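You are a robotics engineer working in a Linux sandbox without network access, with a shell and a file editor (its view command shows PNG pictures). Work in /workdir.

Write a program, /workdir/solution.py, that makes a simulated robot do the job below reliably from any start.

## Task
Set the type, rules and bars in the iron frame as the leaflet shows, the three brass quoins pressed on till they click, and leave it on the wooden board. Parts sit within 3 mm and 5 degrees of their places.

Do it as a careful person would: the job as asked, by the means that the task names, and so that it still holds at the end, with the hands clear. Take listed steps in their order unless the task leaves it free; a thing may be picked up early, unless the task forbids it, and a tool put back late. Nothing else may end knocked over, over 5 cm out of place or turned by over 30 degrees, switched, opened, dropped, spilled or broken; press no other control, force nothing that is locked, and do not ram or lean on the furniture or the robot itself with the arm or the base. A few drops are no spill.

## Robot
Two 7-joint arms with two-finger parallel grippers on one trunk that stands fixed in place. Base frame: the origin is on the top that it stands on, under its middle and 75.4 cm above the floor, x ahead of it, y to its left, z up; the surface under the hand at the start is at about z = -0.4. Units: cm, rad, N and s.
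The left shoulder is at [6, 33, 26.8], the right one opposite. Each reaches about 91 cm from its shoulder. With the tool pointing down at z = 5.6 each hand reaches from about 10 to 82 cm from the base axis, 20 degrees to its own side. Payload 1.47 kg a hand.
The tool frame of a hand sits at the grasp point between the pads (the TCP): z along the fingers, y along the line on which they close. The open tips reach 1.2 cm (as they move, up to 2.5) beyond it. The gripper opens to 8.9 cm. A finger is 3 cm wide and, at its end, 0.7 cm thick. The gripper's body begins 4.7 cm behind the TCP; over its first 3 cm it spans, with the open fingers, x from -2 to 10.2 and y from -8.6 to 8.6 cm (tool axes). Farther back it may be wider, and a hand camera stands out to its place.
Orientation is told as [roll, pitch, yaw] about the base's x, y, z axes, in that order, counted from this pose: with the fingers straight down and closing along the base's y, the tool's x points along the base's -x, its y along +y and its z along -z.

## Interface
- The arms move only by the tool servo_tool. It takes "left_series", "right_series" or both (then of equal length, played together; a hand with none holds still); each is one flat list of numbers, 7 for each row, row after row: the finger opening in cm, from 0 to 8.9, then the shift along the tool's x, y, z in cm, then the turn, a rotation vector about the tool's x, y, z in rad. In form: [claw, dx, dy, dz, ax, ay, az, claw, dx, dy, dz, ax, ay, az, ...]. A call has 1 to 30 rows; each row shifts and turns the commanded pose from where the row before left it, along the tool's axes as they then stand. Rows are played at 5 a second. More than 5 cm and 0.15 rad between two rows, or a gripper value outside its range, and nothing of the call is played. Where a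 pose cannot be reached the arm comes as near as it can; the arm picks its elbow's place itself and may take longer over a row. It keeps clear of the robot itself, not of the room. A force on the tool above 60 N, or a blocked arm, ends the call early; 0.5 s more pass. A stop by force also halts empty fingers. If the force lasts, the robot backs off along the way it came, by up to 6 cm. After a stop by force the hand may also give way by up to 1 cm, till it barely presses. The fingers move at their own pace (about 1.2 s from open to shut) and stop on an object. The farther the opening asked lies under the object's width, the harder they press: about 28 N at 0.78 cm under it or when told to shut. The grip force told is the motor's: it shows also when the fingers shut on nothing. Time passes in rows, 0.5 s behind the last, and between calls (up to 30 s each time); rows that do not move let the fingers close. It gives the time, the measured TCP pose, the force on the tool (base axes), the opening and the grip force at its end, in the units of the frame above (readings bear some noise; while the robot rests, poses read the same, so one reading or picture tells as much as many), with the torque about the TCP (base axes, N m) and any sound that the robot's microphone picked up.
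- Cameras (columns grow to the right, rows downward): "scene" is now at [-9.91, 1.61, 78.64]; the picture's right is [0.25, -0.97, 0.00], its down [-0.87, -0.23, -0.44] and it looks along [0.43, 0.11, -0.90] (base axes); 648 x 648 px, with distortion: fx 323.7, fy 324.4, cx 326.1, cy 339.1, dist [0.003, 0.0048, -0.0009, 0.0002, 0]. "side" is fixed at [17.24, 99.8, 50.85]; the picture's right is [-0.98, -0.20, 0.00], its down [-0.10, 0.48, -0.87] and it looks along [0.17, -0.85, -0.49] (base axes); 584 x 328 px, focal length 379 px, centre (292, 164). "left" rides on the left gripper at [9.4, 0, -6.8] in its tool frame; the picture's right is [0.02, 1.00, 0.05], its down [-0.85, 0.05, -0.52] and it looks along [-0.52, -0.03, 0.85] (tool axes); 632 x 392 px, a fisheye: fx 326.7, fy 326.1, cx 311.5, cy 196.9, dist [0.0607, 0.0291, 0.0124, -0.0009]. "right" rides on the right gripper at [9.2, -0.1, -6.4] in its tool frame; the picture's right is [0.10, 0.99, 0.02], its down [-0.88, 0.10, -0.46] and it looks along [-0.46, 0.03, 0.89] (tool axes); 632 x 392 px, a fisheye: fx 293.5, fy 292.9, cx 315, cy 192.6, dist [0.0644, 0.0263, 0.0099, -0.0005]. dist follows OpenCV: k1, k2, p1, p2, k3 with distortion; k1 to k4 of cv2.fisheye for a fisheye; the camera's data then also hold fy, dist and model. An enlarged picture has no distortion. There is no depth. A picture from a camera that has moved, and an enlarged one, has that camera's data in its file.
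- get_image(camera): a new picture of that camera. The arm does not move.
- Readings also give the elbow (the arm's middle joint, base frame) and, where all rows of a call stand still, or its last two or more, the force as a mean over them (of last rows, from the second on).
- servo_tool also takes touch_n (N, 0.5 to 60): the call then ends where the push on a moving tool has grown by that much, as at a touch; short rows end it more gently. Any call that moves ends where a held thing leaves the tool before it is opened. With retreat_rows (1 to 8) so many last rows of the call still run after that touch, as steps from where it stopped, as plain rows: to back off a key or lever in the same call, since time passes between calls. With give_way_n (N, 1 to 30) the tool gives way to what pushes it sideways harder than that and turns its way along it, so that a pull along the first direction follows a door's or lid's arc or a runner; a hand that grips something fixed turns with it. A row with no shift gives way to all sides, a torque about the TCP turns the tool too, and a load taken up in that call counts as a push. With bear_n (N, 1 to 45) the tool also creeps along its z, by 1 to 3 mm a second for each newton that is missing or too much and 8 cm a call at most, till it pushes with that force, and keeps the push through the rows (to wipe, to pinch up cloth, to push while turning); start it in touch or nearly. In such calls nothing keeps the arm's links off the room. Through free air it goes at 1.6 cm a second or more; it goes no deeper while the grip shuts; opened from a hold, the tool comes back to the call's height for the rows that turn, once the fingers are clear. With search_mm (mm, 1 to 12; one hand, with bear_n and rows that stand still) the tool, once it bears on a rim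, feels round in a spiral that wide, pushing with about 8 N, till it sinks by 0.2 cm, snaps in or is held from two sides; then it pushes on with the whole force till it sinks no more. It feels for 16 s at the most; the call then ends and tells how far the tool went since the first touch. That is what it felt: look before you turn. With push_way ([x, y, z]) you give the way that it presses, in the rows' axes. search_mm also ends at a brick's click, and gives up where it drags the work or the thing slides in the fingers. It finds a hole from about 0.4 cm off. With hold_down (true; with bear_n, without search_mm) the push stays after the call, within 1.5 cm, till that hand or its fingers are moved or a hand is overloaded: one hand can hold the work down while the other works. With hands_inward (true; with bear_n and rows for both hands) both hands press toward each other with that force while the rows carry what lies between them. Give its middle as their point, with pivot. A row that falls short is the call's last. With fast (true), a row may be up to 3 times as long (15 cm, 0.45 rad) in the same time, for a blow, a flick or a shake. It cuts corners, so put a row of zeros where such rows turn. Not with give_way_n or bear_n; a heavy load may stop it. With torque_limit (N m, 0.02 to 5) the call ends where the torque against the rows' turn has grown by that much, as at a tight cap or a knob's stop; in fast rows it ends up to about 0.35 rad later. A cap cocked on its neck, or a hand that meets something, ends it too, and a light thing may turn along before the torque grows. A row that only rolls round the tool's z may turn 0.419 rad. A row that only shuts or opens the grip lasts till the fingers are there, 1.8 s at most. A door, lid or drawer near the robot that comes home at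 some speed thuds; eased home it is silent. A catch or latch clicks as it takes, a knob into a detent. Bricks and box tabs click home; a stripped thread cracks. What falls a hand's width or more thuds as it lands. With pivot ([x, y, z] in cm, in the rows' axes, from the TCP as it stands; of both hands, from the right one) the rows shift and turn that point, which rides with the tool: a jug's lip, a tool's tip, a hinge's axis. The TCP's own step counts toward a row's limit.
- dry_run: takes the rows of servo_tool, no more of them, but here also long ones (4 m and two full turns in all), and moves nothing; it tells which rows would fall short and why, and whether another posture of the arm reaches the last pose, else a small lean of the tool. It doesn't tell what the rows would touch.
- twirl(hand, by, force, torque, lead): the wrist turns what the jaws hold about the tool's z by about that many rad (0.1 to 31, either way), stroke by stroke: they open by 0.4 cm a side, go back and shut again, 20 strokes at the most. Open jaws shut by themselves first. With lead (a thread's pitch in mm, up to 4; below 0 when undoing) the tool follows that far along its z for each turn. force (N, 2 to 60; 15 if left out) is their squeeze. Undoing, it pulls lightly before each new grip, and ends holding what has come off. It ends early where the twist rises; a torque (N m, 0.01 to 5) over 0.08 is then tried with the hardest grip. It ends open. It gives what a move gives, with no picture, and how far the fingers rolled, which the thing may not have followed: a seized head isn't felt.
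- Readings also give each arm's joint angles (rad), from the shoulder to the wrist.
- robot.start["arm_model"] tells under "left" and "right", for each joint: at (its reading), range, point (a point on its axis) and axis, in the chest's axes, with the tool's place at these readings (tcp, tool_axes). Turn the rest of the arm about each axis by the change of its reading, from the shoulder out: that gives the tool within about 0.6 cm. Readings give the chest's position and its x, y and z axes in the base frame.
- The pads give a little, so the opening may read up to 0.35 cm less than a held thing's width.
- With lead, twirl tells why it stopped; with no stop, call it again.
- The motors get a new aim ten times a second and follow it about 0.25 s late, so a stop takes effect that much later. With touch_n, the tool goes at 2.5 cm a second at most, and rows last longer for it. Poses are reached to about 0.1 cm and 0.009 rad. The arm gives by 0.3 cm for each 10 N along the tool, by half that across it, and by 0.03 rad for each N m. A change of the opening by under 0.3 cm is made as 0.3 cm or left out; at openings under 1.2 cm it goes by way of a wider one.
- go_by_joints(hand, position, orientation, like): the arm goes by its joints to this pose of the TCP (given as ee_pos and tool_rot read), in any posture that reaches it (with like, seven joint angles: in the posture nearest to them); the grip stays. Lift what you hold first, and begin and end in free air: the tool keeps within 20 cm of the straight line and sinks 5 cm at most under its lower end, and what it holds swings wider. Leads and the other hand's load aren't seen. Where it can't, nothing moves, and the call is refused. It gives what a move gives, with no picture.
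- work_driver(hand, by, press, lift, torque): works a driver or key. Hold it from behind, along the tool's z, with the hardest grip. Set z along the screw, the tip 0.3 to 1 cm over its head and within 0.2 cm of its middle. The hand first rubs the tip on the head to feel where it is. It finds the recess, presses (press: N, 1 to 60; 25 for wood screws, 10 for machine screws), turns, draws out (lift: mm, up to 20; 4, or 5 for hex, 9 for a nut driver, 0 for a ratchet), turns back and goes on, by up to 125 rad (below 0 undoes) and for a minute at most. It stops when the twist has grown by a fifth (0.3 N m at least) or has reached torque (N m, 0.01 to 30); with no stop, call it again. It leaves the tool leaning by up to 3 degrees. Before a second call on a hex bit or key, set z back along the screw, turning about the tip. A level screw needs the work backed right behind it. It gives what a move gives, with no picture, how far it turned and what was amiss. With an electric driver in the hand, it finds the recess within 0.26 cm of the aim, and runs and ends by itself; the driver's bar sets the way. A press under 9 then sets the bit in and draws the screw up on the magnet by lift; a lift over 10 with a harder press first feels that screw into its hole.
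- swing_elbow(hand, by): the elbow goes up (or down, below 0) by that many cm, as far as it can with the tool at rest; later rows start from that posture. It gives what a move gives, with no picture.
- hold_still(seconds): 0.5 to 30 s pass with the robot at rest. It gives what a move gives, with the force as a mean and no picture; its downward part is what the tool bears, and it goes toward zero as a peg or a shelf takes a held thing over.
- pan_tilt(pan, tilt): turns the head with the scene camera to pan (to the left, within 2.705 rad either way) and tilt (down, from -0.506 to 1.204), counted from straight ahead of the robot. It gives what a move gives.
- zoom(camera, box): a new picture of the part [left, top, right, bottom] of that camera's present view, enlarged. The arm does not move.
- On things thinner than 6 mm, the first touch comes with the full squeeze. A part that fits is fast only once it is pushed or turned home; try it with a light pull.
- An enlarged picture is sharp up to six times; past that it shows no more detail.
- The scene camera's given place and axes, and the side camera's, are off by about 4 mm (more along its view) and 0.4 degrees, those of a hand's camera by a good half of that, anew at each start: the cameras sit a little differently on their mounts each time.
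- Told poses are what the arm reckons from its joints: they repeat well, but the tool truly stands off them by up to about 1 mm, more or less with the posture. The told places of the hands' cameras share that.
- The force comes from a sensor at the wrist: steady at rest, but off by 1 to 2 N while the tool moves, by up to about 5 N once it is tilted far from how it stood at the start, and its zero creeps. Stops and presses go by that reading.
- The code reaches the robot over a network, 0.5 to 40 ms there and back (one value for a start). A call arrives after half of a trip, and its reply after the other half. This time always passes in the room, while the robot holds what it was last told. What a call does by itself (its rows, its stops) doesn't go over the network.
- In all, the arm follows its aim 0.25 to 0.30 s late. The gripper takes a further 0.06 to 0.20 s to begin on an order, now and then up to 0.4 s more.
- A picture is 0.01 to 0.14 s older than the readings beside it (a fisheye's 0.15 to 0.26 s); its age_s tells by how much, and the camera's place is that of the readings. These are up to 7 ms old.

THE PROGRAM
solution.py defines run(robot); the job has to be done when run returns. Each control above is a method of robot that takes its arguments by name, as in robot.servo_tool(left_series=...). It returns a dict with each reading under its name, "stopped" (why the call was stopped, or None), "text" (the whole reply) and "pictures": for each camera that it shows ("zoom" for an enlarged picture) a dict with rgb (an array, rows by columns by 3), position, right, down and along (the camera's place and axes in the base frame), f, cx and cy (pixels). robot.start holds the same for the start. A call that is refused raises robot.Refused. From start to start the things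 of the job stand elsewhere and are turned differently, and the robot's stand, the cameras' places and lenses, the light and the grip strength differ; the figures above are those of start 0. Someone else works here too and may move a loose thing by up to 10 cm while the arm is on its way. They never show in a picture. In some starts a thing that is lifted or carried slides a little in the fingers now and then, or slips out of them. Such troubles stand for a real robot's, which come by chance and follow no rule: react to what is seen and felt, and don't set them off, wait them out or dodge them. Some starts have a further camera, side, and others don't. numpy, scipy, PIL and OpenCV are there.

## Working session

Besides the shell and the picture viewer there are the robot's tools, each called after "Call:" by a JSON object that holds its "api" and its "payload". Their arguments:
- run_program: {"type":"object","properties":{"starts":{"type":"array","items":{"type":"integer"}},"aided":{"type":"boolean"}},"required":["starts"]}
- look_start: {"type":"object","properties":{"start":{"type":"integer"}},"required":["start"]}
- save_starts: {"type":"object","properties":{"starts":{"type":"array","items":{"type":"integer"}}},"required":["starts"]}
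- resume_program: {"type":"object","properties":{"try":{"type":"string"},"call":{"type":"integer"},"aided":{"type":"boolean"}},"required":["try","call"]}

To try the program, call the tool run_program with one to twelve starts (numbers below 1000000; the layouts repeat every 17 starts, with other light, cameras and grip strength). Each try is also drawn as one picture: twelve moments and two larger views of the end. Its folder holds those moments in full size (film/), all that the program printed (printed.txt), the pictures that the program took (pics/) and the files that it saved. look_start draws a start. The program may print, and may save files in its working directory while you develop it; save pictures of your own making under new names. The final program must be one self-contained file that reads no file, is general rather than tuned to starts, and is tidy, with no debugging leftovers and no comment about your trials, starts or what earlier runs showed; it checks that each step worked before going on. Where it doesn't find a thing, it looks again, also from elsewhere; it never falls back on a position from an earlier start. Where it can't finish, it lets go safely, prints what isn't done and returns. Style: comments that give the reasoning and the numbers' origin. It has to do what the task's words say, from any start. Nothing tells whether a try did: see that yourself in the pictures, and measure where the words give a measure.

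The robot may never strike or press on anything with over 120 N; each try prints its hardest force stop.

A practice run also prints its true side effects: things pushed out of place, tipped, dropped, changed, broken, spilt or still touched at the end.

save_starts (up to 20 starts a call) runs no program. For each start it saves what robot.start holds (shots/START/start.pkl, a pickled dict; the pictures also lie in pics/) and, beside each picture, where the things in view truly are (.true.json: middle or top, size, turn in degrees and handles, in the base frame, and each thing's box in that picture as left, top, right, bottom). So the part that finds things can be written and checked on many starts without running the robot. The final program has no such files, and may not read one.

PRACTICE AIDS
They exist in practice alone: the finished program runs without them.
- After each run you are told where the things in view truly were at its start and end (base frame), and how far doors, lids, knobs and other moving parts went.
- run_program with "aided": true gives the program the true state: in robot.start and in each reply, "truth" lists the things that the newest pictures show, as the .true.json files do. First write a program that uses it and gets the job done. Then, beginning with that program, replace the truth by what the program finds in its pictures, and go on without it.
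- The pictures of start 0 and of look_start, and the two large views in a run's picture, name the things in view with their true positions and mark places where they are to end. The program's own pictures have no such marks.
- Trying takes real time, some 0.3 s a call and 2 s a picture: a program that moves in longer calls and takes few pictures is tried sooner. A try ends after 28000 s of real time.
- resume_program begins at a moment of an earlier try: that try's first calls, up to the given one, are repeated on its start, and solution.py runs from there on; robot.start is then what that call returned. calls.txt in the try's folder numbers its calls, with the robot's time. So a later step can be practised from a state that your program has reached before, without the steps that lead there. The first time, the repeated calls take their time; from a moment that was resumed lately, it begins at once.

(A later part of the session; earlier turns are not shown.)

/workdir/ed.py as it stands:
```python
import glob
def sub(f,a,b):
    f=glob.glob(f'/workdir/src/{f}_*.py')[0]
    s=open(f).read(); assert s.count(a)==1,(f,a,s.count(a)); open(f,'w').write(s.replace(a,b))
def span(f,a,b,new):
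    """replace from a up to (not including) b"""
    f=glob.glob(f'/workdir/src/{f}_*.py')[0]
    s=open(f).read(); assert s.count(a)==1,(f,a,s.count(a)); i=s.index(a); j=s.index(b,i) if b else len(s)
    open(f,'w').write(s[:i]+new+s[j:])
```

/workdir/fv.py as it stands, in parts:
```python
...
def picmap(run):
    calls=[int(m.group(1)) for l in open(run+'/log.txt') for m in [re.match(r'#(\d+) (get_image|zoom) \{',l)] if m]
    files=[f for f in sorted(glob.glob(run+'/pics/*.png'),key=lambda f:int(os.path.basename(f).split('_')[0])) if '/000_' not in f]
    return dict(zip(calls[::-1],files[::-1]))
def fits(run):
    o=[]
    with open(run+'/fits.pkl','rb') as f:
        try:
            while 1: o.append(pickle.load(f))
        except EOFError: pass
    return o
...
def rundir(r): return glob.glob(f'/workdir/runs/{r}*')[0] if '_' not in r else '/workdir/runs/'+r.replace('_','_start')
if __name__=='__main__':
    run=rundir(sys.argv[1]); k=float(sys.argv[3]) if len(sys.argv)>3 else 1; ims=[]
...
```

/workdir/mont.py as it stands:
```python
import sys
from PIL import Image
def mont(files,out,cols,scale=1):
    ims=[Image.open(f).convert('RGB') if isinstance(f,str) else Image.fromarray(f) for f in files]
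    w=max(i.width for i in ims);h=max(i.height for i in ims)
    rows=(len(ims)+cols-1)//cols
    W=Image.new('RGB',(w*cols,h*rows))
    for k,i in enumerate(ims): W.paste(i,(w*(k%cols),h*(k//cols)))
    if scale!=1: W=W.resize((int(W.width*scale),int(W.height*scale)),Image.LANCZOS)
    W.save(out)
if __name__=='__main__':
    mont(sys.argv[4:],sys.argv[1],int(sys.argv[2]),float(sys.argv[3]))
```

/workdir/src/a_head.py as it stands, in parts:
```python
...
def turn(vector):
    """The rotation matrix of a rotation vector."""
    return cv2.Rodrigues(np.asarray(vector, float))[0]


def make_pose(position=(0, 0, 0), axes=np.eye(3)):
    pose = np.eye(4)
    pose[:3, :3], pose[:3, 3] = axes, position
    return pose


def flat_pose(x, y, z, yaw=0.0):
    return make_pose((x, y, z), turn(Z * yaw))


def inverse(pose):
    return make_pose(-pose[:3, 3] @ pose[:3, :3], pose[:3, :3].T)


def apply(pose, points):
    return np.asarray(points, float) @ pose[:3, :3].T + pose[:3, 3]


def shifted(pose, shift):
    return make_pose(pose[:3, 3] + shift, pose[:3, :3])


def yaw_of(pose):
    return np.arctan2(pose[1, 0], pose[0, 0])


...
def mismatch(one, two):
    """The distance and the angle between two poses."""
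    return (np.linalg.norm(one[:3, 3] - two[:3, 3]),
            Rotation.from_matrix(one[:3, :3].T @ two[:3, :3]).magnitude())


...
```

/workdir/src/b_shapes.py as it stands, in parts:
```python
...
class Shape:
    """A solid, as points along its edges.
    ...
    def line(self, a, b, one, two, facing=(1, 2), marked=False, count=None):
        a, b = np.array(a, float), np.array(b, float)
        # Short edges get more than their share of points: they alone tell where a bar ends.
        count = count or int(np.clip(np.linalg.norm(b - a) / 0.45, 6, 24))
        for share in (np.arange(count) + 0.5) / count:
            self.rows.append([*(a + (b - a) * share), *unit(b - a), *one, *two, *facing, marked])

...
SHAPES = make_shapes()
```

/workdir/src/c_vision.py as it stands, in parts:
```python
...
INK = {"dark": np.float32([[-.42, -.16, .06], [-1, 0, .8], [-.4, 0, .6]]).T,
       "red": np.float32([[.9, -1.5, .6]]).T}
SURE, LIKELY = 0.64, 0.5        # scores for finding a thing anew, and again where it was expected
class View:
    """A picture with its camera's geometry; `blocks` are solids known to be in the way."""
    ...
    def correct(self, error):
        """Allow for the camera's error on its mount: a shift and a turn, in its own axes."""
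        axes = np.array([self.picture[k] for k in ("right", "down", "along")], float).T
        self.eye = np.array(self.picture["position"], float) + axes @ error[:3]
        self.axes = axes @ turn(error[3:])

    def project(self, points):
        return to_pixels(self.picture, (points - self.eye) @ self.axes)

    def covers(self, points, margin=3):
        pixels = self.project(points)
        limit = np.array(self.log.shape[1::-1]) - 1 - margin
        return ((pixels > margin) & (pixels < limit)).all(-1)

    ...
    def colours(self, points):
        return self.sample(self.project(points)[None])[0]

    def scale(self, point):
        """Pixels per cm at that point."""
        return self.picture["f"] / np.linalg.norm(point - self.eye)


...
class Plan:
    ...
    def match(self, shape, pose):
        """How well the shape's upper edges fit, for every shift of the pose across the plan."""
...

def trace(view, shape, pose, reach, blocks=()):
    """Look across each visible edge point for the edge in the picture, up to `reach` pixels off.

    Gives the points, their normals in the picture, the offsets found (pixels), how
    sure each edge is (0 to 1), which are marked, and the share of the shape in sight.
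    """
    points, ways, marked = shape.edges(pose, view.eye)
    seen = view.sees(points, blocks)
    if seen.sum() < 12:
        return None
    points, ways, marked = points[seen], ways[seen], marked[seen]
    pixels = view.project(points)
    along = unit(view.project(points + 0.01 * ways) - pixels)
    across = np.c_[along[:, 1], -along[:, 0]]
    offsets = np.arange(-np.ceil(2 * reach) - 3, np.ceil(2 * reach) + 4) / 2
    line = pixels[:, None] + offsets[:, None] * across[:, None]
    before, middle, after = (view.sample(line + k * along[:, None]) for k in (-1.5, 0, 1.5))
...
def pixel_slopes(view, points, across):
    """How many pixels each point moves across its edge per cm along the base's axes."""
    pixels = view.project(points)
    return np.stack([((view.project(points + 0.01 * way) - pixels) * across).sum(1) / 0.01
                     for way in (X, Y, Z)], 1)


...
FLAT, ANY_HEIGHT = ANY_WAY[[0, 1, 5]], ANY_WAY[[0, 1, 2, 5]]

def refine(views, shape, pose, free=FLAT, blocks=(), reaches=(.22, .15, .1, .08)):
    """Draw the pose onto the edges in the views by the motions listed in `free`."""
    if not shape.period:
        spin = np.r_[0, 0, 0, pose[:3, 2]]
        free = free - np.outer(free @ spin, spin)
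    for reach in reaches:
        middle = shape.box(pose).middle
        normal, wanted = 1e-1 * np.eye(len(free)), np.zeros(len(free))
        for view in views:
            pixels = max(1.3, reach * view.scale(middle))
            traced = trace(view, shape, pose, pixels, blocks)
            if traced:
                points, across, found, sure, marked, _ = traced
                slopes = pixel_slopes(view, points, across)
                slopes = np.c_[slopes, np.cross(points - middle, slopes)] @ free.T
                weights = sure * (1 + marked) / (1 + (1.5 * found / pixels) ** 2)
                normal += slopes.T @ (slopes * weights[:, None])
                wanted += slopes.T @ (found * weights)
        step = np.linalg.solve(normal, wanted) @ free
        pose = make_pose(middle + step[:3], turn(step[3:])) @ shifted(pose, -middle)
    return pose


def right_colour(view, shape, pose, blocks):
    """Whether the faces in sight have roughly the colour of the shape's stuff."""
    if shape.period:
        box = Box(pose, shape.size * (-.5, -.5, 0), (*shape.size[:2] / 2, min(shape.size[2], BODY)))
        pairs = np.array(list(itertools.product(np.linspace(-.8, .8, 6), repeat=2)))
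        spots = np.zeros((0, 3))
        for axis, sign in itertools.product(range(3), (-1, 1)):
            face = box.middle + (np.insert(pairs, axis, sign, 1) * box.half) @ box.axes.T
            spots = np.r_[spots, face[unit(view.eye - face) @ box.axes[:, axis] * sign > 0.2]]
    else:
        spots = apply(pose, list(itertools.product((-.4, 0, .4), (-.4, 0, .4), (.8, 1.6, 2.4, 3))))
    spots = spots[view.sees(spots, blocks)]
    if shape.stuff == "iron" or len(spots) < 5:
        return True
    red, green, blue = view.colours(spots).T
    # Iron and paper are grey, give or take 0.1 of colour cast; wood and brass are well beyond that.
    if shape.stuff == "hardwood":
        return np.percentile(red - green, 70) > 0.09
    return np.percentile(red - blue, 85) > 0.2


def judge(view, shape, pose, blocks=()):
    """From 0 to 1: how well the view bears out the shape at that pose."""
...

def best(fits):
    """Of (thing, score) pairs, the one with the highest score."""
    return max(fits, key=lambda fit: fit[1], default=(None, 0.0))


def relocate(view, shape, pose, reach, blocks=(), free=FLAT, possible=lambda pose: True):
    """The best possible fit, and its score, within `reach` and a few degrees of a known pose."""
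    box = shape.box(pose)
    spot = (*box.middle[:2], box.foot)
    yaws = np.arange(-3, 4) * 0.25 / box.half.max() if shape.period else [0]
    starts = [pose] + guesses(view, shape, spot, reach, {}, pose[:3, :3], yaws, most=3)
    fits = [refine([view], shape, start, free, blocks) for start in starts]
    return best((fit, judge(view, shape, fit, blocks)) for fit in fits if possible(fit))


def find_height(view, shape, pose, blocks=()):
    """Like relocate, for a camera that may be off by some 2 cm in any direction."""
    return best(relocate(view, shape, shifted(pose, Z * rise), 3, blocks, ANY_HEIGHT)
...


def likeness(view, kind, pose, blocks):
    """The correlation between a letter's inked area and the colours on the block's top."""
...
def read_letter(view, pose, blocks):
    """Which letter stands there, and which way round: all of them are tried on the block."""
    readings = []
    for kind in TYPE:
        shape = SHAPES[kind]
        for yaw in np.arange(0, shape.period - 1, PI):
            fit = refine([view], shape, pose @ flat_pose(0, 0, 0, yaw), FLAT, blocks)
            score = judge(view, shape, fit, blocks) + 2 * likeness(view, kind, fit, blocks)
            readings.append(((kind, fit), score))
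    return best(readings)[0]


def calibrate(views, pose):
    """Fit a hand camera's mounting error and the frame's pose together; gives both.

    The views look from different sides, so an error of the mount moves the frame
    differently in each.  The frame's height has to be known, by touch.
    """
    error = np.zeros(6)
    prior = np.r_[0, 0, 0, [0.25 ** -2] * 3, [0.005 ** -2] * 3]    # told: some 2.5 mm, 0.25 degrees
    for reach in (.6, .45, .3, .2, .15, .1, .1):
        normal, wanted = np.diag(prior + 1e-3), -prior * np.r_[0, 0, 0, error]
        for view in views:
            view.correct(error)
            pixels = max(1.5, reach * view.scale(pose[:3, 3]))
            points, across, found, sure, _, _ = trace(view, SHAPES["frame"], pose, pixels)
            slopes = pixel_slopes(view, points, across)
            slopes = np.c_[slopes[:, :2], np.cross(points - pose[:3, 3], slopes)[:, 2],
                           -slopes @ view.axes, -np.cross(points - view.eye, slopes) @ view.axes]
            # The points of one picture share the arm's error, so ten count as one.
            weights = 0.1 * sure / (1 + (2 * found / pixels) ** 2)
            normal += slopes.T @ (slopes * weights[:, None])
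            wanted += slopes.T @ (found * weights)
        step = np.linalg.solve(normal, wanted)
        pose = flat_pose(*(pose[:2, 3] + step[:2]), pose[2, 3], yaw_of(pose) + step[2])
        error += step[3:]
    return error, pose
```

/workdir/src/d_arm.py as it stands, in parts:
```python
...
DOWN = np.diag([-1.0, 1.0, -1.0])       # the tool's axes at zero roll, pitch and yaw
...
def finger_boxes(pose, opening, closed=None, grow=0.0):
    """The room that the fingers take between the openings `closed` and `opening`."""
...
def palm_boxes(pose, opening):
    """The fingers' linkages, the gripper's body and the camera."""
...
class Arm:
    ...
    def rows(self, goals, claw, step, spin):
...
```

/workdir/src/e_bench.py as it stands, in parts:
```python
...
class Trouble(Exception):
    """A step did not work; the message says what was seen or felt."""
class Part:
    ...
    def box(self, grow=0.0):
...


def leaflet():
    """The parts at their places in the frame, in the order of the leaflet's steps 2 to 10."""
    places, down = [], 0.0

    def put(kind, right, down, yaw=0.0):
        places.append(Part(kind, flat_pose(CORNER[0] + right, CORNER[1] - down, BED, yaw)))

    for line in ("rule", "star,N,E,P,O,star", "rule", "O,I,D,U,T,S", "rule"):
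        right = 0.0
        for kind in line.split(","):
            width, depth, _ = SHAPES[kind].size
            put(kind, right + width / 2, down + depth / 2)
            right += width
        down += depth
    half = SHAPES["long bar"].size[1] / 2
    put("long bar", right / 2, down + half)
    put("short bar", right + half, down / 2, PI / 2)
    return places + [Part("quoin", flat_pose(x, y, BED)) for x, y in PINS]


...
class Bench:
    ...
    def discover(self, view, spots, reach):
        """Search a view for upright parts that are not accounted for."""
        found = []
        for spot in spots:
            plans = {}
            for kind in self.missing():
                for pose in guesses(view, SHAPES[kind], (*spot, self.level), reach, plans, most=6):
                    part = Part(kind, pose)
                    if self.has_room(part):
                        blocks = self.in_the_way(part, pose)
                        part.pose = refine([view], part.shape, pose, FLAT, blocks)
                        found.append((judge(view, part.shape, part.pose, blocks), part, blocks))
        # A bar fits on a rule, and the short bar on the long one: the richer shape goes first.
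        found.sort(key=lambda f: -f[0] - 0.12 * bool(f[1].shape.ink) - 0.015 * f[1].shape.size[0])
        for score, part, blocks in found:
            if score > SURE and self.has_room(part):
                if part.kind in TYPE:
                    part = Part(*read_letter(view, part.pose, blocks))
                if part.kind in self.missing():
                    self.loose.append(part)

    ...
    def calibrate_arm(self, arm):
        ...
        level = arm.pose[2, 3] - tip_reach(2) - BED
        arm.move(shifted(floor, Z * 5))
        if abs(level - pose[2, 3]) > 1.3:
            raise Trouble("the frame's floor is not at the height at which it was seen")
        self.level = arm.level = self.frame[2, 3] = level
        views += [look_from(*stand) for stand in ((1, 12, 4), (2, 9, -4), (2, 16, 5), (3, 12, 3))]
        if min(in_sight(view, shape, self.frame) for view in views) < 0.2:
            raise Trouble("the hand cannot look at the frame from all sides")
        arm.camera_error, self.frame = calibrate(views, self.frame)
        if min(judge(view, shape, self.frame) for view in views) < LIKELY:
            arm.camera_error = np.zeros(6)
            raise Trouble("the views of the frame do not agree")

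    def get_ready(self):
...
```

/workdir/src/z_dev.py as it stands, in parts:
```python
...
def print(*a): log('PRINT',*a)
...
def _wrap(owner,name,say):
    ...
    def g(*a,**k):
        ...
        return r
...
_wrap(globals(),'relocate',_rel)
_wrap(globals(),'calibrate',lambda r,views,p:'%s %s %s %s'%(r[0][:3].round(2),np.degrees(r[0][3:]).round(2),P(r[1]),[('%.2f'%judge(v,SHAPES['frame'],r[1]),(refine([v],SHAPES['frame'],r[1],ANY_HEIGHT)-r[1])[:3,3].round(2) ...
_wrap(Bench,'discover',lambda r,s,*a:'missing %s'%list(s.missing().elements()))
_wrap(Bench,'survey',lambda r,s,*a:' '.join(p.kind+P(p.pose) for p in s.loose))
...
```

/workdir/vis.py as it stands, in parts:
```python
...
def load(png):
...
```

Call:
{"api": "run_program", "payload": {"starts": [0]}}

```text
start 0: the program ran to its end; ended at 49 s after 25 calls; force stops 0; side effects: none; picture: runs/016_start0/film.png
truly, at the start (base frame, cm): iron frame middle [30.3, 12.7, 1.5], turned -98.0 degrees; wooden board top [32.2, 12.4, -0.4], turned -98.0 degrees; wooden rule middle [36.5, -11.3, 1.7], turned -103.0 degrees; star ornament middle [36.1, 34.3, 1.7], turned -2.0 degrees; wood letter n middle [43.3, 48.3, 1.7], turned -86.0 degrees; wood letter e middle [35.2, 39.1, 1.7], turned 103.0 degrees; wood letter p middle [37.2, 48.3, 1.7], turned -109.0 degrees; wood letter o middle [40.3, 27.1, 1.7], turned -92.0 degrees; star ornament middle [28.9, 35.6, 1.7], turned 64.0 degrees; wooden rule middle [34.4, -8.6, 1.7], turned 75.0 degrees; wood letter o middle [43.1, 38.1, 1.7], turned 131.0 degrees; wood letter i middle [26.1, 29.7, 1.7], turned -98.0 degrees; wood letter d middle [46.6, 15.9, 1.7], turned 82.0 degrees; wood letter u middle [12.0, 41.9, 0.8], turned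 -104.0 degrees; wood letter t middle [45.5, 22.3, 1.7], turned 42.0 degrees; wood letter s middle [28.6, 42.1, 1.7], turned -95.0 degrees
truly, at the end (base frame, cm): iron frame middle [30.3, 12.7, 1.5], turned -98.0 degrees; wooden board top [32.2, 12.4, -0.4], turned -98.0 degrees; wooden rule middle [36.5, -11.3, 1.7], turned -103.0 degrees; star ornament middle [36.1, 34.3, 1.7], turned -2.0 degrees; wood letter n middle [43.3, 48.3, 1.7], turned -86.0 degrees; wood letter e middle [35.2, 39.1, 1.7], turned 103.0 degrees; wood letter p middle [37.2, 48.3, 1.7], turned -109.0 degrees; wood letter o middle [40.3, 27.1, 1.7], turned -92.0 degrees; star ornament middle [28.9, 35.6, 1.7], turned 64.0 degrees; wooden rule middle [34.4, -8.6, 1.7], turned 75.0 degrees; wood letter o middle [43.1, 38.1, 1.7], turned 131.0 degrees; wood letter i middle [26.1, 29.7, 1.7], turned -98.0 degrees; wood letter d middle [46.6, 15.9, 1.7], turned 82.0 degrees; wood letter u middle [12.0, 41.9, 0.8], turned -104.0 degrees; wood letter t middle [45.5, 22.3, 1.7], turned 42.0 degrees; wood letter s middle [28.6, 42.1, 1.7], turned -95.0 degrees
there 16.2 [29.93, 10.95, 12.01] [-0.07, -0.46, 0.84, 2.68, 0.46, 0.83, 0.15] []
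drift 18.4 [29.91, 10.92, 11.97] [1.1, -0.34, -0.37, 2.71, -0.18, 0.76, 0.64] []
swing 19.2 [29.9, 10.92, 11.99] [1.1, -0.34, -0.36, 2.71, -0.18, 0.76, 0.64] ['left hand out of reach, approached as far as the arm can: row 1']
drift 20.8 [29.9, 10.92, 11.98] [1.89, -0.73, -1.14, 2.65, -0.8, 1.01, 1.12] []
swing 22.2 [29.91, 10.94, 11.94] [1.31, -0.38, -0.59, 2.7, -0.3, 0.78, 0.74] ['left hand out of reach, approached as far as the arm can: row 1']
drift 23.6 [29.9, 10.93, 11.95] [1.89, -0.74, -1.15, 2.65, -0.81, 1.02, 1.13] []
reset 25.2 [29.93, 10.92, 11.98] [1.12, -0.34, -0.39, 2.7, -0.18, 0.76, 0.64] []
updown 27.5 [29.91, 10.95, 11.94] [1.11, -0.34, -0.38, 2.7, -0.18, 0.76, 0.64] []
rest 32.1 [29.92, 10.94, 11.95] [1.11, -0.34, -0.38, 2.7, -0.18, 0.76, 0.64] []
there 34.4 [36.0, -3.97, 9.98] [1.18, 0.21, -0.3, 2.19, 0.09, 0.75, 0.58] []
drift 35.7 [36.01, -3.94, 9.94] [1.69, 0.29, -0.82, 2.18, 0.31, 0.78, 0.42] []
swing 36.8 [36.02, -3.96, 9.96] [1.38, 0.23, -0.5, 2.19, 0.16, 0.75, 0.53] ['left hand out of reach, approached as far as the arm can: row 1']
drift 38.3 [36.06, -3.89, 10.01] [1.93, 0.41, -1.09, 2.17, 0.51, 0.83, 0.28] []
swing 39.5 [36.01, -3.99, 9.97] [1.45, 0.24, -0.58, 2.19, 0.19, 0.76, 0.51] ['left hand out of reach, approached as far as the arm can: row 1']
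drift 40.8 [35.98, -4.05, 9.97] [1.92, 0.41, -1.07, 2.17, 0.5, 0.83, 0.29] []
reset 42.6 [35.99, -4.08, 10.02] [1.02, 0.2, -0.13, 2.19, 0.04, 0.75, 0.62] []
updown 44.9 [35.98, -4.01, 9.98] [1.01, 0.2, -0.13, 2.19, 0.04, 0.75, 0.62] []
rest 49.5 [35.98, -4.02, 9.96] [1.01, 0.2, -0.13, 2.19, 0.04, 0.75, 0.62] []
```

```bash
cd /workdir && cat > t7.py <<'EOF'
from fv import *
import matplotlib; matplotlib.use('Agg'); import matplotlib.pyplot as plt
items=[]
for run in ['runs/009_start7']+sorted(glob.glob('runs/014*')):
    pm=picmap(run)
    for f in fits(run):
        if f[3] in('rule','long bar','short bar') and f[5] is not None and f[0] in pm and f[6]>.45: items.append((run,pm[f[0]],f))
print(len(items),Counter(i[2][3] for i in items))
rng=np.random.default_rng(0)
sel=[i for i in items if i[2][3]!='rule'][::2][:12]+[i for i in items if i[2][3]=='rule'][::6][:12]
fig,ax=plt.subplots(6,4,figsize=(13,10))
for a,(run,png,f) in zip(ax.ravel(),sel):
    v=View(load(png)); v.eye,v.axes=f[1:3]; sh=SHAPES[f[3]]; L,_,H=sh.size
    t=np.arange(-L/2-4,L/2+4,.05); P=apply(f[5],np.c_[t,0*t,0*t+H-.05]); s=v.covers(P); c=v.colours(P)
    a.plot(t[s],(c@INK['red'])[s],'r',t[s],(c[:,0]-c[:,1])[s],'m',t[s],c.mean(1)[s]-4.5,'k',lw=.8); a.axvline(-L/2);a.axvline(L/2); a.set_title(f'{run[-6:]} {f[0]} {f[3]} {f[6]:.2f} eye{apply(inverse(f[5]),v.eye).round()}',fontsize=8); a.tick_params(labelsize=6)
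plt.tight_layout(); plt.savefig('v/a.png',dpi=90)
EOF
python3 t7.py
```

```text
Traceback (most recent call last):
  File "/workdir/t7.py", line 2, in <module>
    import matplotlib; matplotlib.use('Agg'); import matplotlib.pyplot as plt
    ^^^^^^^^^^^^^^^^^
ModuleNotFoundError: No module named 'matplotlib'
```

```bash
cd /workdir && cat > t7.py <<'EOF'
from fv import *
def items(runs):
    o=[]
    for run in runs:
        pm=picmap(run)
        for f in fits(run):
            if f[3] in('rule','long bar','short bar') and f[5] is not None and f[0] in pm and f[6]>.45: o.append((run,pm[f[0]],f))
    return o
def strip(v,sh,pose,label,mark=0):
    L,_,H=sh.size; t=np.arange(-12,12,.06); u=np.arange(-1.2,1.2,.06)
    G=apply(pose,np.stack([*np.meshgrid(t,u),np.full((len(u),len(t)),H-.05)],-1))
    im=cv2.remap(v.picture['rgb'],np.float32(v.project(G)),None,cv2.INTER_LINEAR)
    c=v.colours(G[20]); pl=np.full((60,len(t),3),255,np.uint8)
    for val,col in (((c@INK['red'])[:,0]*.5,(255,0,0)),(c[:,0]-c[:,1],(255,0,255)),((c.mean(1)-3.5)*.4,(0,0,0))):
        cv2.polylines(pl,[np.c_[np.arange(len(t)),55-val*60].astype(np.int32)],False,col)
    im=np.r_[im,pl]
    for x in (-L/2,L/2):
        cv2.line(im,(int((x+12)/.06),32),(int((x+12)/.06),99),(0,160,0))
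        if mark: cv2.line(im,(int((x+mark+12)/.06),0),(int((x+mark+12)/.06),12),(0,255,255))
    cv2.putText(im,label,(90,50),0,.36,(0,0,255)); return im
if __name__=='__main__':
    I=items(['runs/009_start7']+sorted(glob.glob('runs/014*')))
    print(len(I),Counter(i[2][3] for i in I)); ims=[]
    for run,png,f in [i for i in I if i[2][3]!='rule'][::2][:12]+[i for i in I if i[2][3]=='rule'][::5][:15]:
        v=View(load(png)); v.eye,v.axes=f[1:3]
        ims.append(strip(v,SHAPES[f[3]],f[5],f'{run[-3:]} {f[0]} {f[3]} {f[6]:.2f} {apply(inverse(f[5]),v.eye).round()}'))
    mont(ims,'v/a.png',3)
EOF
python3 t7.py
```

```text
67 Counter({'rule': 50, 'long bar': 13, 'short bar': 4})
```

View /workdir/v/a.png

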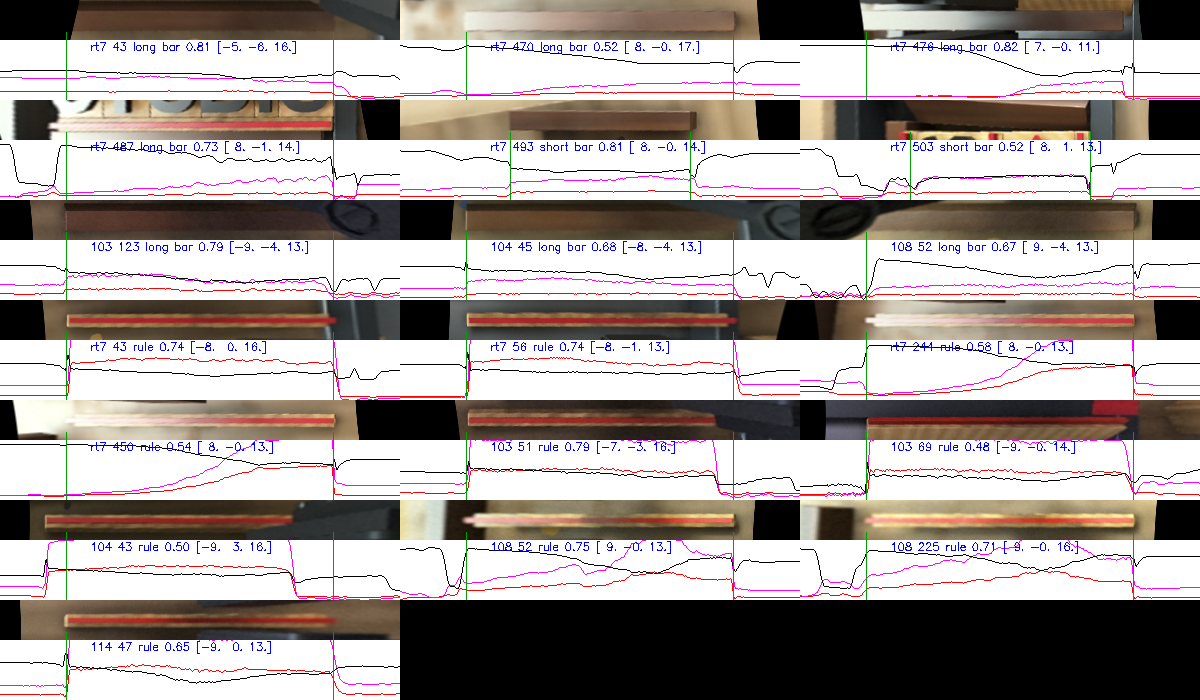

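```bash
cd /workdir && python3 - <<'EOF'
from ed import *
sub('c','''def best(fits):''','''def fit_ends(view, shape, pose, blocks=()):
    """The long edges of a rule or bar fit anywhere along it; slide it to where its ends fit."""
    if shape.size[0] < 5 * shape.size[1]:
        return pose
    ends = Shape(shape.size, shape.stuff, shape.ink)
    ends.rows = shape.rows[abs(shape.rows[:, 3]) < 0.5]
    reach = max(1.3, 0.08 * view.scale(pose[:3, 3]))

    def evidence(shift):
        traced = trace(view, ends, pose @ flat_pose(shift, 0, 0), reach, blocks, fewest=4)
        if not traced:
            return -abs(shift)
        _, _, found, sure, marked, _ = traced
        return (sure ** 2 / (1 + (found / reach) ** 2) - 0.2) @ (1 + 3 * marked) - 0.4 * abs(shift)

    return pose @ flat_pose(max(np.linspace(-3, 3, 61), key=evidence), 0, 0)


def fit(view, shape, start, blocks=(), free=FLAT):
    """The pose near `start` that suits the view, and its score."""
    pose = refine(view, shape, start, free, blocks)
    slid = fit_ends(view, shape, pose, blocks)
    if mismatch(pose, slid)[0] > 0.05:
        pose = refine(view, shape, slid, free, blocks, reaches=(.1, .08))
    return pose, judge(view, shape, pose, blocks)


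def best(fits):''')
sub('c','def trace(view, shape, pose, reach, blocks=()):','def trace(view, shape, pose, reach, blocks=(), fewest=12):')
sub('c','if seen.sum() < 12:','if seen.sum() < fewest:')
span('c','def refine(views','def right_colour','''def refine(view, shape, pose, free=FLAT, blocks=(), reaches=(.22, .15, .1, .08)):
    """Draw the pose onto the edges in the view by the motions listed in `free`."""
    if not shape.period:
        spin = np.r_[0, 0, 0, pose[:3, 2]]
        free = free - np.outer(free @ spin, spin)
    for reach in reaches:
        middle = shape.box(pose).middle
        pixels = max(1.3, reach * view.scale(middle))
        traced = trace(view, shape, pose, pixels, blocks)
        if not traced:
            break
        points, across, found, sure, marked, _ = traced
        slopes = pixel_slopes(view, points, across)
        slopes = np.c_[slopes, np.cross(points - middle, slopes)] @ free.T
        weighted = slopes.T * sure * (1 + marked) / (1 + (1.5 * found / pixels) ** 2)
        step = np.linalg.solve(weighted @ slopes + 0.1 * np.eye(len(free)), weighted @ found) @ free
        pose = make_pose(middle + step[:3], turn(step[3:])) @ shifted(pose, -middle)
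    return pose


''')
sub('c','''    fits = [refine([view], shape, start, free, blocks) for start in starts]
    return best((fit, judge(view, shape, fit, blocks)) for fit in fits if possible(fit))
''','''    fits = [fit(view, shape, start, blocks, free) for start in starts]
    return best([(pose, 0.0)] + [found for found in fits if possible(found[0])])
''')
sub('c','key=lambda fit: fit[1]','key=lambda found: found[1]')
sub('c','''            fit = refine([view], shape, pose @ flat_pose(0, 0, 0, yaw), FLAT, blocks)
            score = judge(view, shape, fit, blocks) + 2 * likeness(view, kind, fit, blocks)
            readings.append(((kind, fit), score))
''','''            found, score = fit(view, shape, pose @ flat_pose(0, 0, 0, yaw), blocks)
            readings.append(((kind, found), score + 2 * likeness(view, kind, found, blocks)))
''')
sub('e','''                        part.pose = refine([view], part.shape, pose, FLAT, blocks)
                        found.append((judge(view, part.shape, part.pose, blocks), part, blocks))
''','''                        part.pose, score = fit(view, part.shape, pose, blocks)
                        found.append((score, part, blocks))
''')
sub('z','refine([v],','refine(v,')
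EOF
cat > t8.py <<'EOF'
from t7 import *
I=items(['runs/009_start7']+sorted(glob.glob('runs/014*'))); ims=[]; t0=time.time()
for run,png,f in I:
    v=View(load(png)); v.eye,v.axes=f[1:3]; sh=SHAPES[f[3]]
    r=[fit(v,sh,f[5]@flat_pose(d,0,0)) for d in (0,-1.73,1.48)]
    s=[round((inverse(f[5])@p)[0,3],2) for p,_ in r]
    if max(map(abs,s))>.15:
        ims.append(strip(v,sh,f[5],f'{run[-3:]} {f[0]} {f[3][:4]} {f[6]:.2f} {np.array(s)} {r[0][1]:.2f}',s[0]))
print(len(ims),(time.time()-t0)/len(I)/3); mont(ims,'v/a.png',3)
EOF
python3 t8.py
```

```text
13 0.023688520365093477
```

View /workdir/v/a.png

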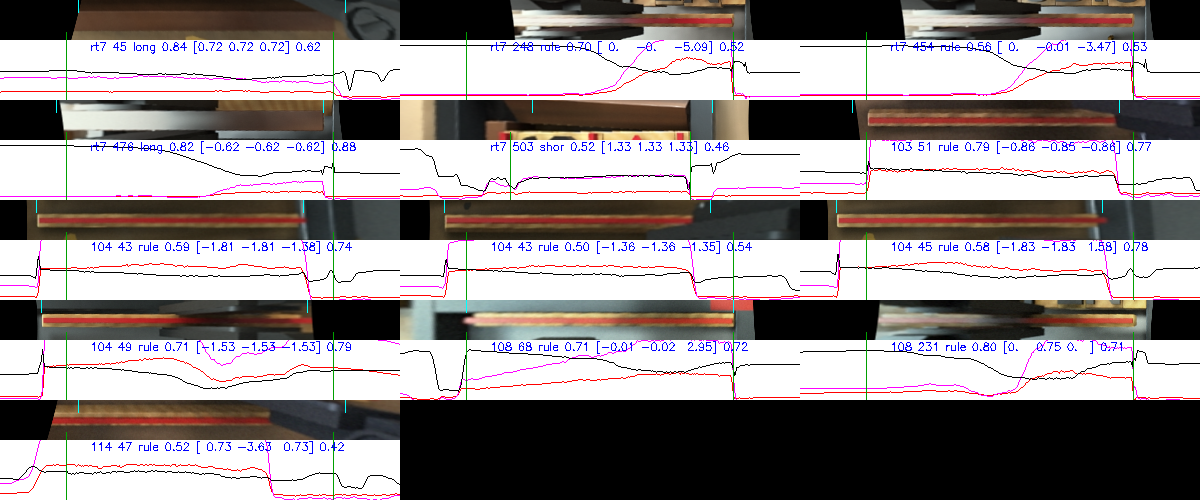

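```bash
cd /workdir && python3 - <<'EOF'
from ed import *
span('c','''    pose = refine(view, shape, start, free, blocks)
    slid''','def best(fits)','''    poses = [refine(view, shape, start, free, blocks)]
    slid = fit_ends(view, shape, poses[0], blocks)
    if mismatch(poses[0], slid)[0] > 0.05:
        poses.append(refine(view, shape, slid, free, blocks, reaches=(.1, .08)))
    return best((pose, judge(view, shape, pose, blocks)) for pose in poses)


''')
EOF
grep -h calibrate runs/014*/log.txt runs/009*/log.txt | cut -c1-330; grep -n -E 'get_image|calibrate' runs/014_start115/log.txt | cut -c1-60 | tr '\n' ' '
```

```text
    calibrate [-0.15 -0.26 -0.23] [-0.11  0.16  0.08] (30.41 12.65 0.59 y-97.6 t0) [('0.76', [0.0, -0.04, 0.01]), ('0.80', [-0.01, 0.01, 0.03]), ('0.77', [-0.01, 0.0, -0.01]), ('0.78', [-0.02, 0.01, -0.08]), ('0.75', [0.0, -0.01, 0.0])] 0.1s
    calibrate [-0.26 -0.16  0.26] [-0.17 -0.03 -0.07] (30.43 12.68 0.55 y-97.7 t0) [('0.67', [0.02, 0.01, 0.05]), ('0.74', [-0.02, -0.01, 0.01]), ('0.78', [-0.01, -0.0, -0.03]), ('0.77', [-0.0, -0.02, -0.07]), ('0.71', [-0.04, -0.01, 0.07])] 0.1s
    calibrate [ 0.   -0.04  0.37] [0.25 0.04 0.07] (27.25 -17.48 -0.18 y-90.7 t0) [('0.83', [0.04, -0.01, -0.05]), ('0.82', [-0.01, -0.0, 0.03]), ('0.82', [0.01, -0.02, 0.02]), ('0.83', [-0.02, 0.02, -0.07]), ('0.82', [-0.01, -0.0, 0.0])] 0.1s
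    calibrate [-0.09 -0.04 -0.44] [-0.19 -0.01  0.08] (27.18 -17.56 -0.09 y-90.9 t0) [('0.81', [0.0, -0.01, -0.02]), ('0.82', [-0.02, -0.01, -0.02]), ('0.82', [0.0, -0.03, -0.01]), ('0.84', [-0.01, 0.0, -0.06]), ('0.82', [0.0, 0.0, 0.06])] 0.1s
    calibrate [ 0.07  0.09 -0.01] [-0.02 -0.04  0.3 ] (30.73 -6.32 0.78 y-76.9 t0) [('0.79', [0.01, -0.02, -0.03]), ('0.82', [-0.01, 0.02, 0.02]), ('0.73', [0.02, -0.03, 0.01]), ('0.75', [-0.05, 0.02, -0.09]), ('0.73', [-0.01, -0.0, 0.02])] 0.1s
    calibrate [-0.08 -0.23 -0.25] [ 0.12 -0.15  0.2 ] (30.71 -6.31 0.84 y-77.0 t0) [('0.73', [-0.01, 0.02, -0.06]), ('0.64', [-0.0, -0.04, 0.01]), ('0.67', [0.0, -0.02, -0.0]), ('0.65', [-0.05, -0.01, -0.06]), ('0.72', [0.01, 0.01, 0.05])] 0.1s
    calibrate [ 0.02 -0.11  0.06] [-0.08  0.25  0.03] (25.73 10.66 0.59 y-105.0 t0) [('0.74', [-0.05, -0.03, 0.02]), ('0.79', [-0.01, 0.01, 0.02]), ('0.84', [-0.02, 0.01, -0.01]), ('0.83', [-0.0, 0.01, -0.05]), ('0.74', [0.01, -0.02, 0.03])] 0.1s
    calibrate [ 0.11  0.04 -0.31] [-0.22 -0.19 -0.2 ] (25.74 10.62 0.55 y-104.9 t0) [('0.60', [-0.0, -0.04, -0.02]), ('0.66', [-0.02, 0.0, 0.02]), ('0.78', [-0.0, 0.0, 0.0]), ('0.59', [-0.03, -0.07, -0.14]), ('0.70', [-0.01, 0.01, 0.04])] 0.1s
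    calibrate [ 0.03 -0.08  0.22] [-0.1  -0.04  0.15] (28.87 -4.59 0.77 y-89.0 t0) [('0.82', [-0.01, -0.03, 0.0]), ('0.79', [-0.0, 0.0, 0.03]), ('0.81', [0.01, -0.01, 0.0]), ('0.82', [-0.03, 0.01, -0.08]), ('0.84', [-0.01, -0.0, 0.02])] 0.1s
    calibrate [-0.07  0.15 -0.45] [ 0.04 -0.02  0.22] (28.91 -4.51 0.79 y-89.0 t0) [('0.71', [0.04, -0.03, -0.06]), ('0.72', [-0.02, -0.02, -0.01]), ('0.61', [0.01, -0.05, -0.04]), ('0.67', [-0.03, -0.01, -0.09]), ('0.68', [-0.02, 0.01, 0.04])] 0.1s
    calibrate [0.19 0.15 0.08] [-0.03 -0.06  0.18] (27.99 -0.73 -0.06 y-90.9 t0) [('0.77', [-0.01, -0.02, -0.01]), ('0.83', [0.01, 0.01, 0.03]), ('0.83', [0.0, 0.0, 0.0]), ('0.78', [-0.02, -0.02, -0.03]), ('0.77', [-0.0, 0.02, -0.0])] 0.1s
    calibrate [-0.07  0.17 -0.18] [-0.33 -0.21 -0.14] (28.07 -0.45 -0.14 y-90.5 t0) [('0.83', [-0.01, 0.01, -0.06]), ('0.72', [0.02, -0.04, -0.06]), ('0.38', [-0.0, -0.27, 0.0]), ('0.42', [-0.03, -0.16, -0.11]), ('0.25', [0.04, -0.09, -0.05])] 0.1s
    calibrate [-0.07  0.23 -0.18] [-0.14 -0.21 -0.08] (28.10 -0.37 -0.13 y-90.6 t0) [('0.79', [-0.03, 0.02, -0.05]), ('0.61', [0.02, -0.11, -0.05]), ('0.38', [-0.01, 0.13, -0.02]), ('0.40', [-0.01, -0.08, -0.05]), ('0.14', [-0.05, -0.04, -0.33])] 0.1s
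    calibrate [-0.16  0.22 -0.17] [-0.19 -0.15 -0.06] (28.05 -0.48 -0.11 y-90.6 t0) [('0.83', [-0.02, 0.0, -0.03]), ('0.74', [0.02, -0.04, -0.03]), ('0.40', [-0.0, -0.29, 0.03]), ('0.41', [-0.02, -0.15, -0.14]), ('0.15', [-0.19, -0.16, -0.02])] 0.1s
    self.calibrate_arm(arm)
  File "solution.py", line 1065, in calibrate_arm
    calibrate [-0.09  0.09 -0.41] [-0.17  0.02 -0.03] (28.49 4.70 0.20 y-91.4 t0) [('0.73', [0.0, -0.02, -0.02]), ('0.68', [-0.0, -0.01, 0.02]), ('0.65', [-0.01, -0.03, -0.03]), ('0.65', [-0.02, 0.01, -0.12]), ('0.73', [-0.01, -0.02, -0.01])] 0.1s
    calibrate [-0.04  0.33  0.13] [-0.02 -0.05 -0.07] (28.57 4.72 0.29 y-91.3 t0) [('0.76', [0.02, -0.03, -0.01]), ('0.79', [-0.02, 0.03, -0.03]), ('0.79', [0.01, -0.02, -0.0]), ('0.69', [-0.02, -0.01, -0.13]), ('0.70', [-0.01, -0.03, 0.04])] 0.1s
6:#6 get_image {'camera': 'scene'}  27:#13 get_image {'camera': 'left'}  32:#18 get_image {'camera': 'left'}  34:#20 get_image {'camera': 'left'}  36:#22 get_image {'camera': 'left'}  38:#24 get_image {'camera': 'left'}  39:    calibrate [0.19 0.15 0.08] [-0.03 -0.06  0.18] (27.99 43:#28 get_image {'camera': 'right'}  48:#33 get_image {'camera': 'right'}  50:#35 get_image {'camera': 'right'}  52:#37 get_image {'camera': 'right'}  54:#39 get_image {'camera': 'right'}  55:    calibrate [-0.07  0.17 -0.18] [-0.33 -0.21 -0.14] (28 61:#45 get_image {'camera': 'scene'}  80:#52 get_image {'camera': 'right'}  85:#57 get_image {'camera': 'right'}  87:#59 get_image {'camera': 'right'}  89:#61 get_image {'camera': 'right'}  91:#63 get_image {'camera': 'right'}  92:    calibrate [-0.07  0.23 -0.18] [-0.14 -0.21 -0.08] (28 98:#69 get_image {'camera': 'scene'}  117:#76 get_image {'camera': 'right'}  122:#81 get_image {'camera': 'right'}  124:#83 get_image {'camera': 'right'}  126:#85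 get_image {'camera': 'right'}  128:#87 get_image {'camera': 'right'}  129:    calibrate [-0.16  0.22 -0.17] [-0.19 -0.15 -0.06] (2 138:    self.calibrate_arm(arm) 140:  File "solution.py", line 1065, in calibrate_arm 
```

```bash
cd /workdir && python3 - <<'EOF'
from ed import *
span('c','def calibrate(views',None,'''def calibrate(views, pose, shift):
    """Fit a hand camera's mounting error and the frame's pose together; gives both and a score.

    The views look from different sides, so an error of the mount moves the frame
    differently in each.  The frame's height has to be known, by touch; the rest of
    `pose` is as the first view shows it, and `shift` is a first guess at the error.
    """
    shape, error = SHAPES["frame"], np.r_[shift, 0, 0, 0]
    pose = shifted(pose, views[0].axes @ shift * (1, 1, 0))
    prior = np.r_[0, 0, 0, [0.25 ** -2] * 3, [0.005 ** -2] * 3]    # told: some 2.5 mm, 0.25 degrees
    for reach in (.45, .3, .2, .15, .1, .1):
        normal, wanted = np.diag(prior + 1e-3), -prior * np.r_[0, 0, 0, error]
        for view in views:
            view.correct(error)
            pixels = max(1.5, reach * view.scale(pose[:3, 3]))
            points, across, found, sure, _, _ = trace(view, shape, pose, pixels)
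            slopes = pixel_slopes(view, points, across)
            slopes = np.c_[slopes[:, :2], np.cross(points - pose[:3, 3], slopes)[:, 2],
                           -slopes @ view.axes, -np.cross(points - view.eye, slopes) @ view.axes]
            # The points of one picture share the arm's error, so ten count as one.
            weighted = slopes.T * 0.1 * sure / (1 + (2 * found / pixels) ** 2)
            normal += weighted @ slopes
            wanted += weighted @ found
        step = np.linalg.solve(normal, wanted)
        pose = flat_pose(*(pose[:2, 3] + step[:2]), pose[2, 3], yaw_of(pose) + step[2])
        error += step[3:]
    return (error, pose), min(judge(view, shape, pose) for view in views)
''')
sub('e','''        arm.camera_error, self.frame = calibrate(views, self.frame)
        if min(judge(view, shape, self.frame) for view in views) < LIKELY:
            arm.camera_error = np.zeros(6)
            raise Trouble("the views of the frame do not agree")
''','''        result, score = best(calibrate(views, self.frame, shift)
                             for shift in itertools.product((-0.4, 0, 0.4), repeat=3))
        if score < LIKELY:
            raise Trouble("the views of the frame do not agree")
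        arm.camera_error, self.frame = result
''')
span('z',"_wrap(globals(),'calibrate'","_wrap(Bench,'discover'","_wrap(Bench,'calibrate_arm',lambda r,s,a:'%s %s %s'%(a.camera_error[:3].round(2),np.degrees(a.camera_error[3:]).round(2),P(s.frame)))\n")
EOF
cat > t9.py <<'EOF'
from fv import *
exec(open('src/d_arm.py').read())
rng=np.random.default_rng(1)
for run in sorted(glob.glob('runs/014*'))[2:]:
    L=open(run+'/log.txt').read().split('\n'); pm=picmap(run); pics=[]; n=0
    for l in L:
        m=re.match(r'#\d+ \S+ [LR] (\[.*?\]) (\[.*?\])',l)
        if m: tool=make_pose(eval(m.group(1)),Rotation.from_euler('xyz',eval(m.group(2)),degrees=True).as_matrix()@DOWN)
        m=re.match(r"#(\d+) get_image \{'camera': '(left|right)",l)
        if m: pics.append((int(m.group(1)),tool))
        m=re.match(r' +calibrate .*?\((\S+) (\S+) (\S+) y(\S+) t',l)
        if m and n<2:
            n+=1; x,y,z,yaw=map(float,m.groups()); o=[]
            for e in (np.zeros(3),rng.normal(0,.25,3),rng.normal(0,.25,3)):
                views=[]
                for c,tool in pics[-5:]:
                    p=load(pm[c]); p['position']=np.array(p['position'])+e@np.array([p[k] for k in('right','down','along')]); views.append(View(p,finger_boxes(tool,8.9,grow=.12)+palm_boxes(tool,8.9)))
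                pose,_=find_height(views[0],SHAPES['frame'],flat_pose(x,y,z,np.radians(yaw))); pose[2,3]=z
                R=[calibrate(views,pose,s) for s in itertools.product((-.4,0,.4),repeat=3)]; (err,p),sc=best(R)
                o.append('%s %s %.2f n%d'%((err[:3]+e).round(2),p[:2,3].round(2),sc,sum(r[1]>sc-.03 for r in R)))
            print(run[-3:],' | '.join(o))
EOF
python3 t9.py
```

```text
Traceback (most recent call last):
  File "/workdir/t9.py", line 19, in <module>
    R=[calibrate(views,pose,s) for s in itertools.product((-.4,0,.4),repeat=3)]; (err,p),sc=best(R)
       ~~~~~~~~~^^^^^^^^^^^^^^
  File "<string>", line 346, in calibrate
numpy._core._exceptions._UFuncOutputCastingError: Cannot cast ufunc 'add' output from dtype('float64') to dtype('int64') with casting rule 'same_kind'
```

```bash
cd /workdir && python3 - <<'EOF'
from ed import *
sub('c','np.r_[shift, 0, 0, 0]','np.r_[shift, np.zeros(3)]')
EOF
python3 t9.py
```

```text
104 [ 0.07  0.09 -0.01] [30.73 -6.32] 0.73 n3 | [0.08 0.1  0.  ] [30.72 -6.32] 0.73 n3 | [ 0.04  0.1  -0.01] [30.72 -6.32] 0.72 n3
104 [-0.08 -0.24 -0.26] [30.7  -6.31] 0.67 n1 | [-0.09 -0.23 -0.26] [30.71 -6.31] 0.66 n2 | [-0.07 -0.24 -0.25] [30.71 -6.31] 0.66 n1
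108 [ 0.02 -0.11  0.06] [25.73 10.66] 0.74 n3 | [ 0.01 -0.11  0.06] [25.73 10.66] 0.74 n2 | [ 0.03 -0.11  0.06] [25.73 10.66] 0.74 n4
108 [ 0.1   0.04 -0.31] [25.74 10.62] 0.58 n2 | [ 0.09  0.06 -0.33] [25.73 10.6 ] 0.61 n2 | [ 0.11  0.08 -0.28] [25.73 10.61] 0.57 n2
114 [ 0.03 -0.08  0.22] [28.87 -4.59] 0.80 n2 | [-0.01 -0.09  0.21] [28.87 -4.59] 0.79 n1 | [ 0.02 -0.08  0.22] [28.87 -4.59] 0.79 n2
114 [-0.07  0.14 -0.45] [28.91 -4.51] 0.60 n2 | [ 0.02  0.13 -0.44] [28.92 -4.51] 0.57 n1 | [ 0.05  0.13 -0.43] [28.95 -4.51] 0.47 n1
115 [0.18 0.16 0.09] [27.99 -0.72] 0.76 n3 | [0.17 0.13 0.09] [27.99 -0.72] 0.76 n1 | [0.19 0.14 0.08] [27.99 -0.73] 0.76 n1
115 [-0.23  0.34 -0.15] [27.95 -0.57] 0.78 n2 | [-0.23  0.33 -0.15] [27.96 -0.57] 0.77 n2 | [-0.23  0.34 -0.16] [27.95 -0.57] 0.78 n4
```

```bash
cd /workdir && python3 - <<'EOF'
from ed import *
sub('e','itertools.product((-0.4, 0, 0.4), repeat=3))','itertools.product(np.linspace(-0.5, 0.5, 5), repeat=3))')
EOF
sed -i 's/(-.4,0,.4)/np.linspace(-.5,.5,5)/; s/\[2:\]:/[4:5]:/' t9.py; time python3 t9.py; python3 fv.py 014_102 39 1 1; grep -E 'survey' runs/014_start102/log.txt | head -1 | grep -oE '(rule|bar|quoin)\([^)]*\)'
```

```text
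114 [ 0.03 -0.08  0.22] [28.87 -4.59] 0.80 n13 | [ 0.03 -0.07  0.22] [28.87 -4.59] 0.80 n13 | [ 0.   -0.07  0.22] [28.87 -4.59] 0.80 n11
114 [-0.09  0.15 -0.46] [28.91 -4.53] 0.66 n5 | [-0.11  0.15 -0.47] [28.91 -4.53] 0.66 n2 | [-0.09  0.14 -0.47] [28.91 -4.53] 0.66 n4
rule(30.37 -8.53 0.55 y80.3 t0)
rule(34.53 -8.67 0.55 y74.9 t0)
bar(27.85 -9.47 0.55 y79.4 t0)
rule(36.62 -11.34 0.55 y77.3 t0)
quoin(16.99 -15.82 0.55 y0.0 t0)
quoin(20.57 -9.48 0.55 y0.0 t0)
quoin(21.36 -3.59 0.55 y0.0 t0)
bar(31.60 -24.23 0.55 y8.6 t0)
real	0m52.486s
user	0m52.296s
sys	0m0.338s
```

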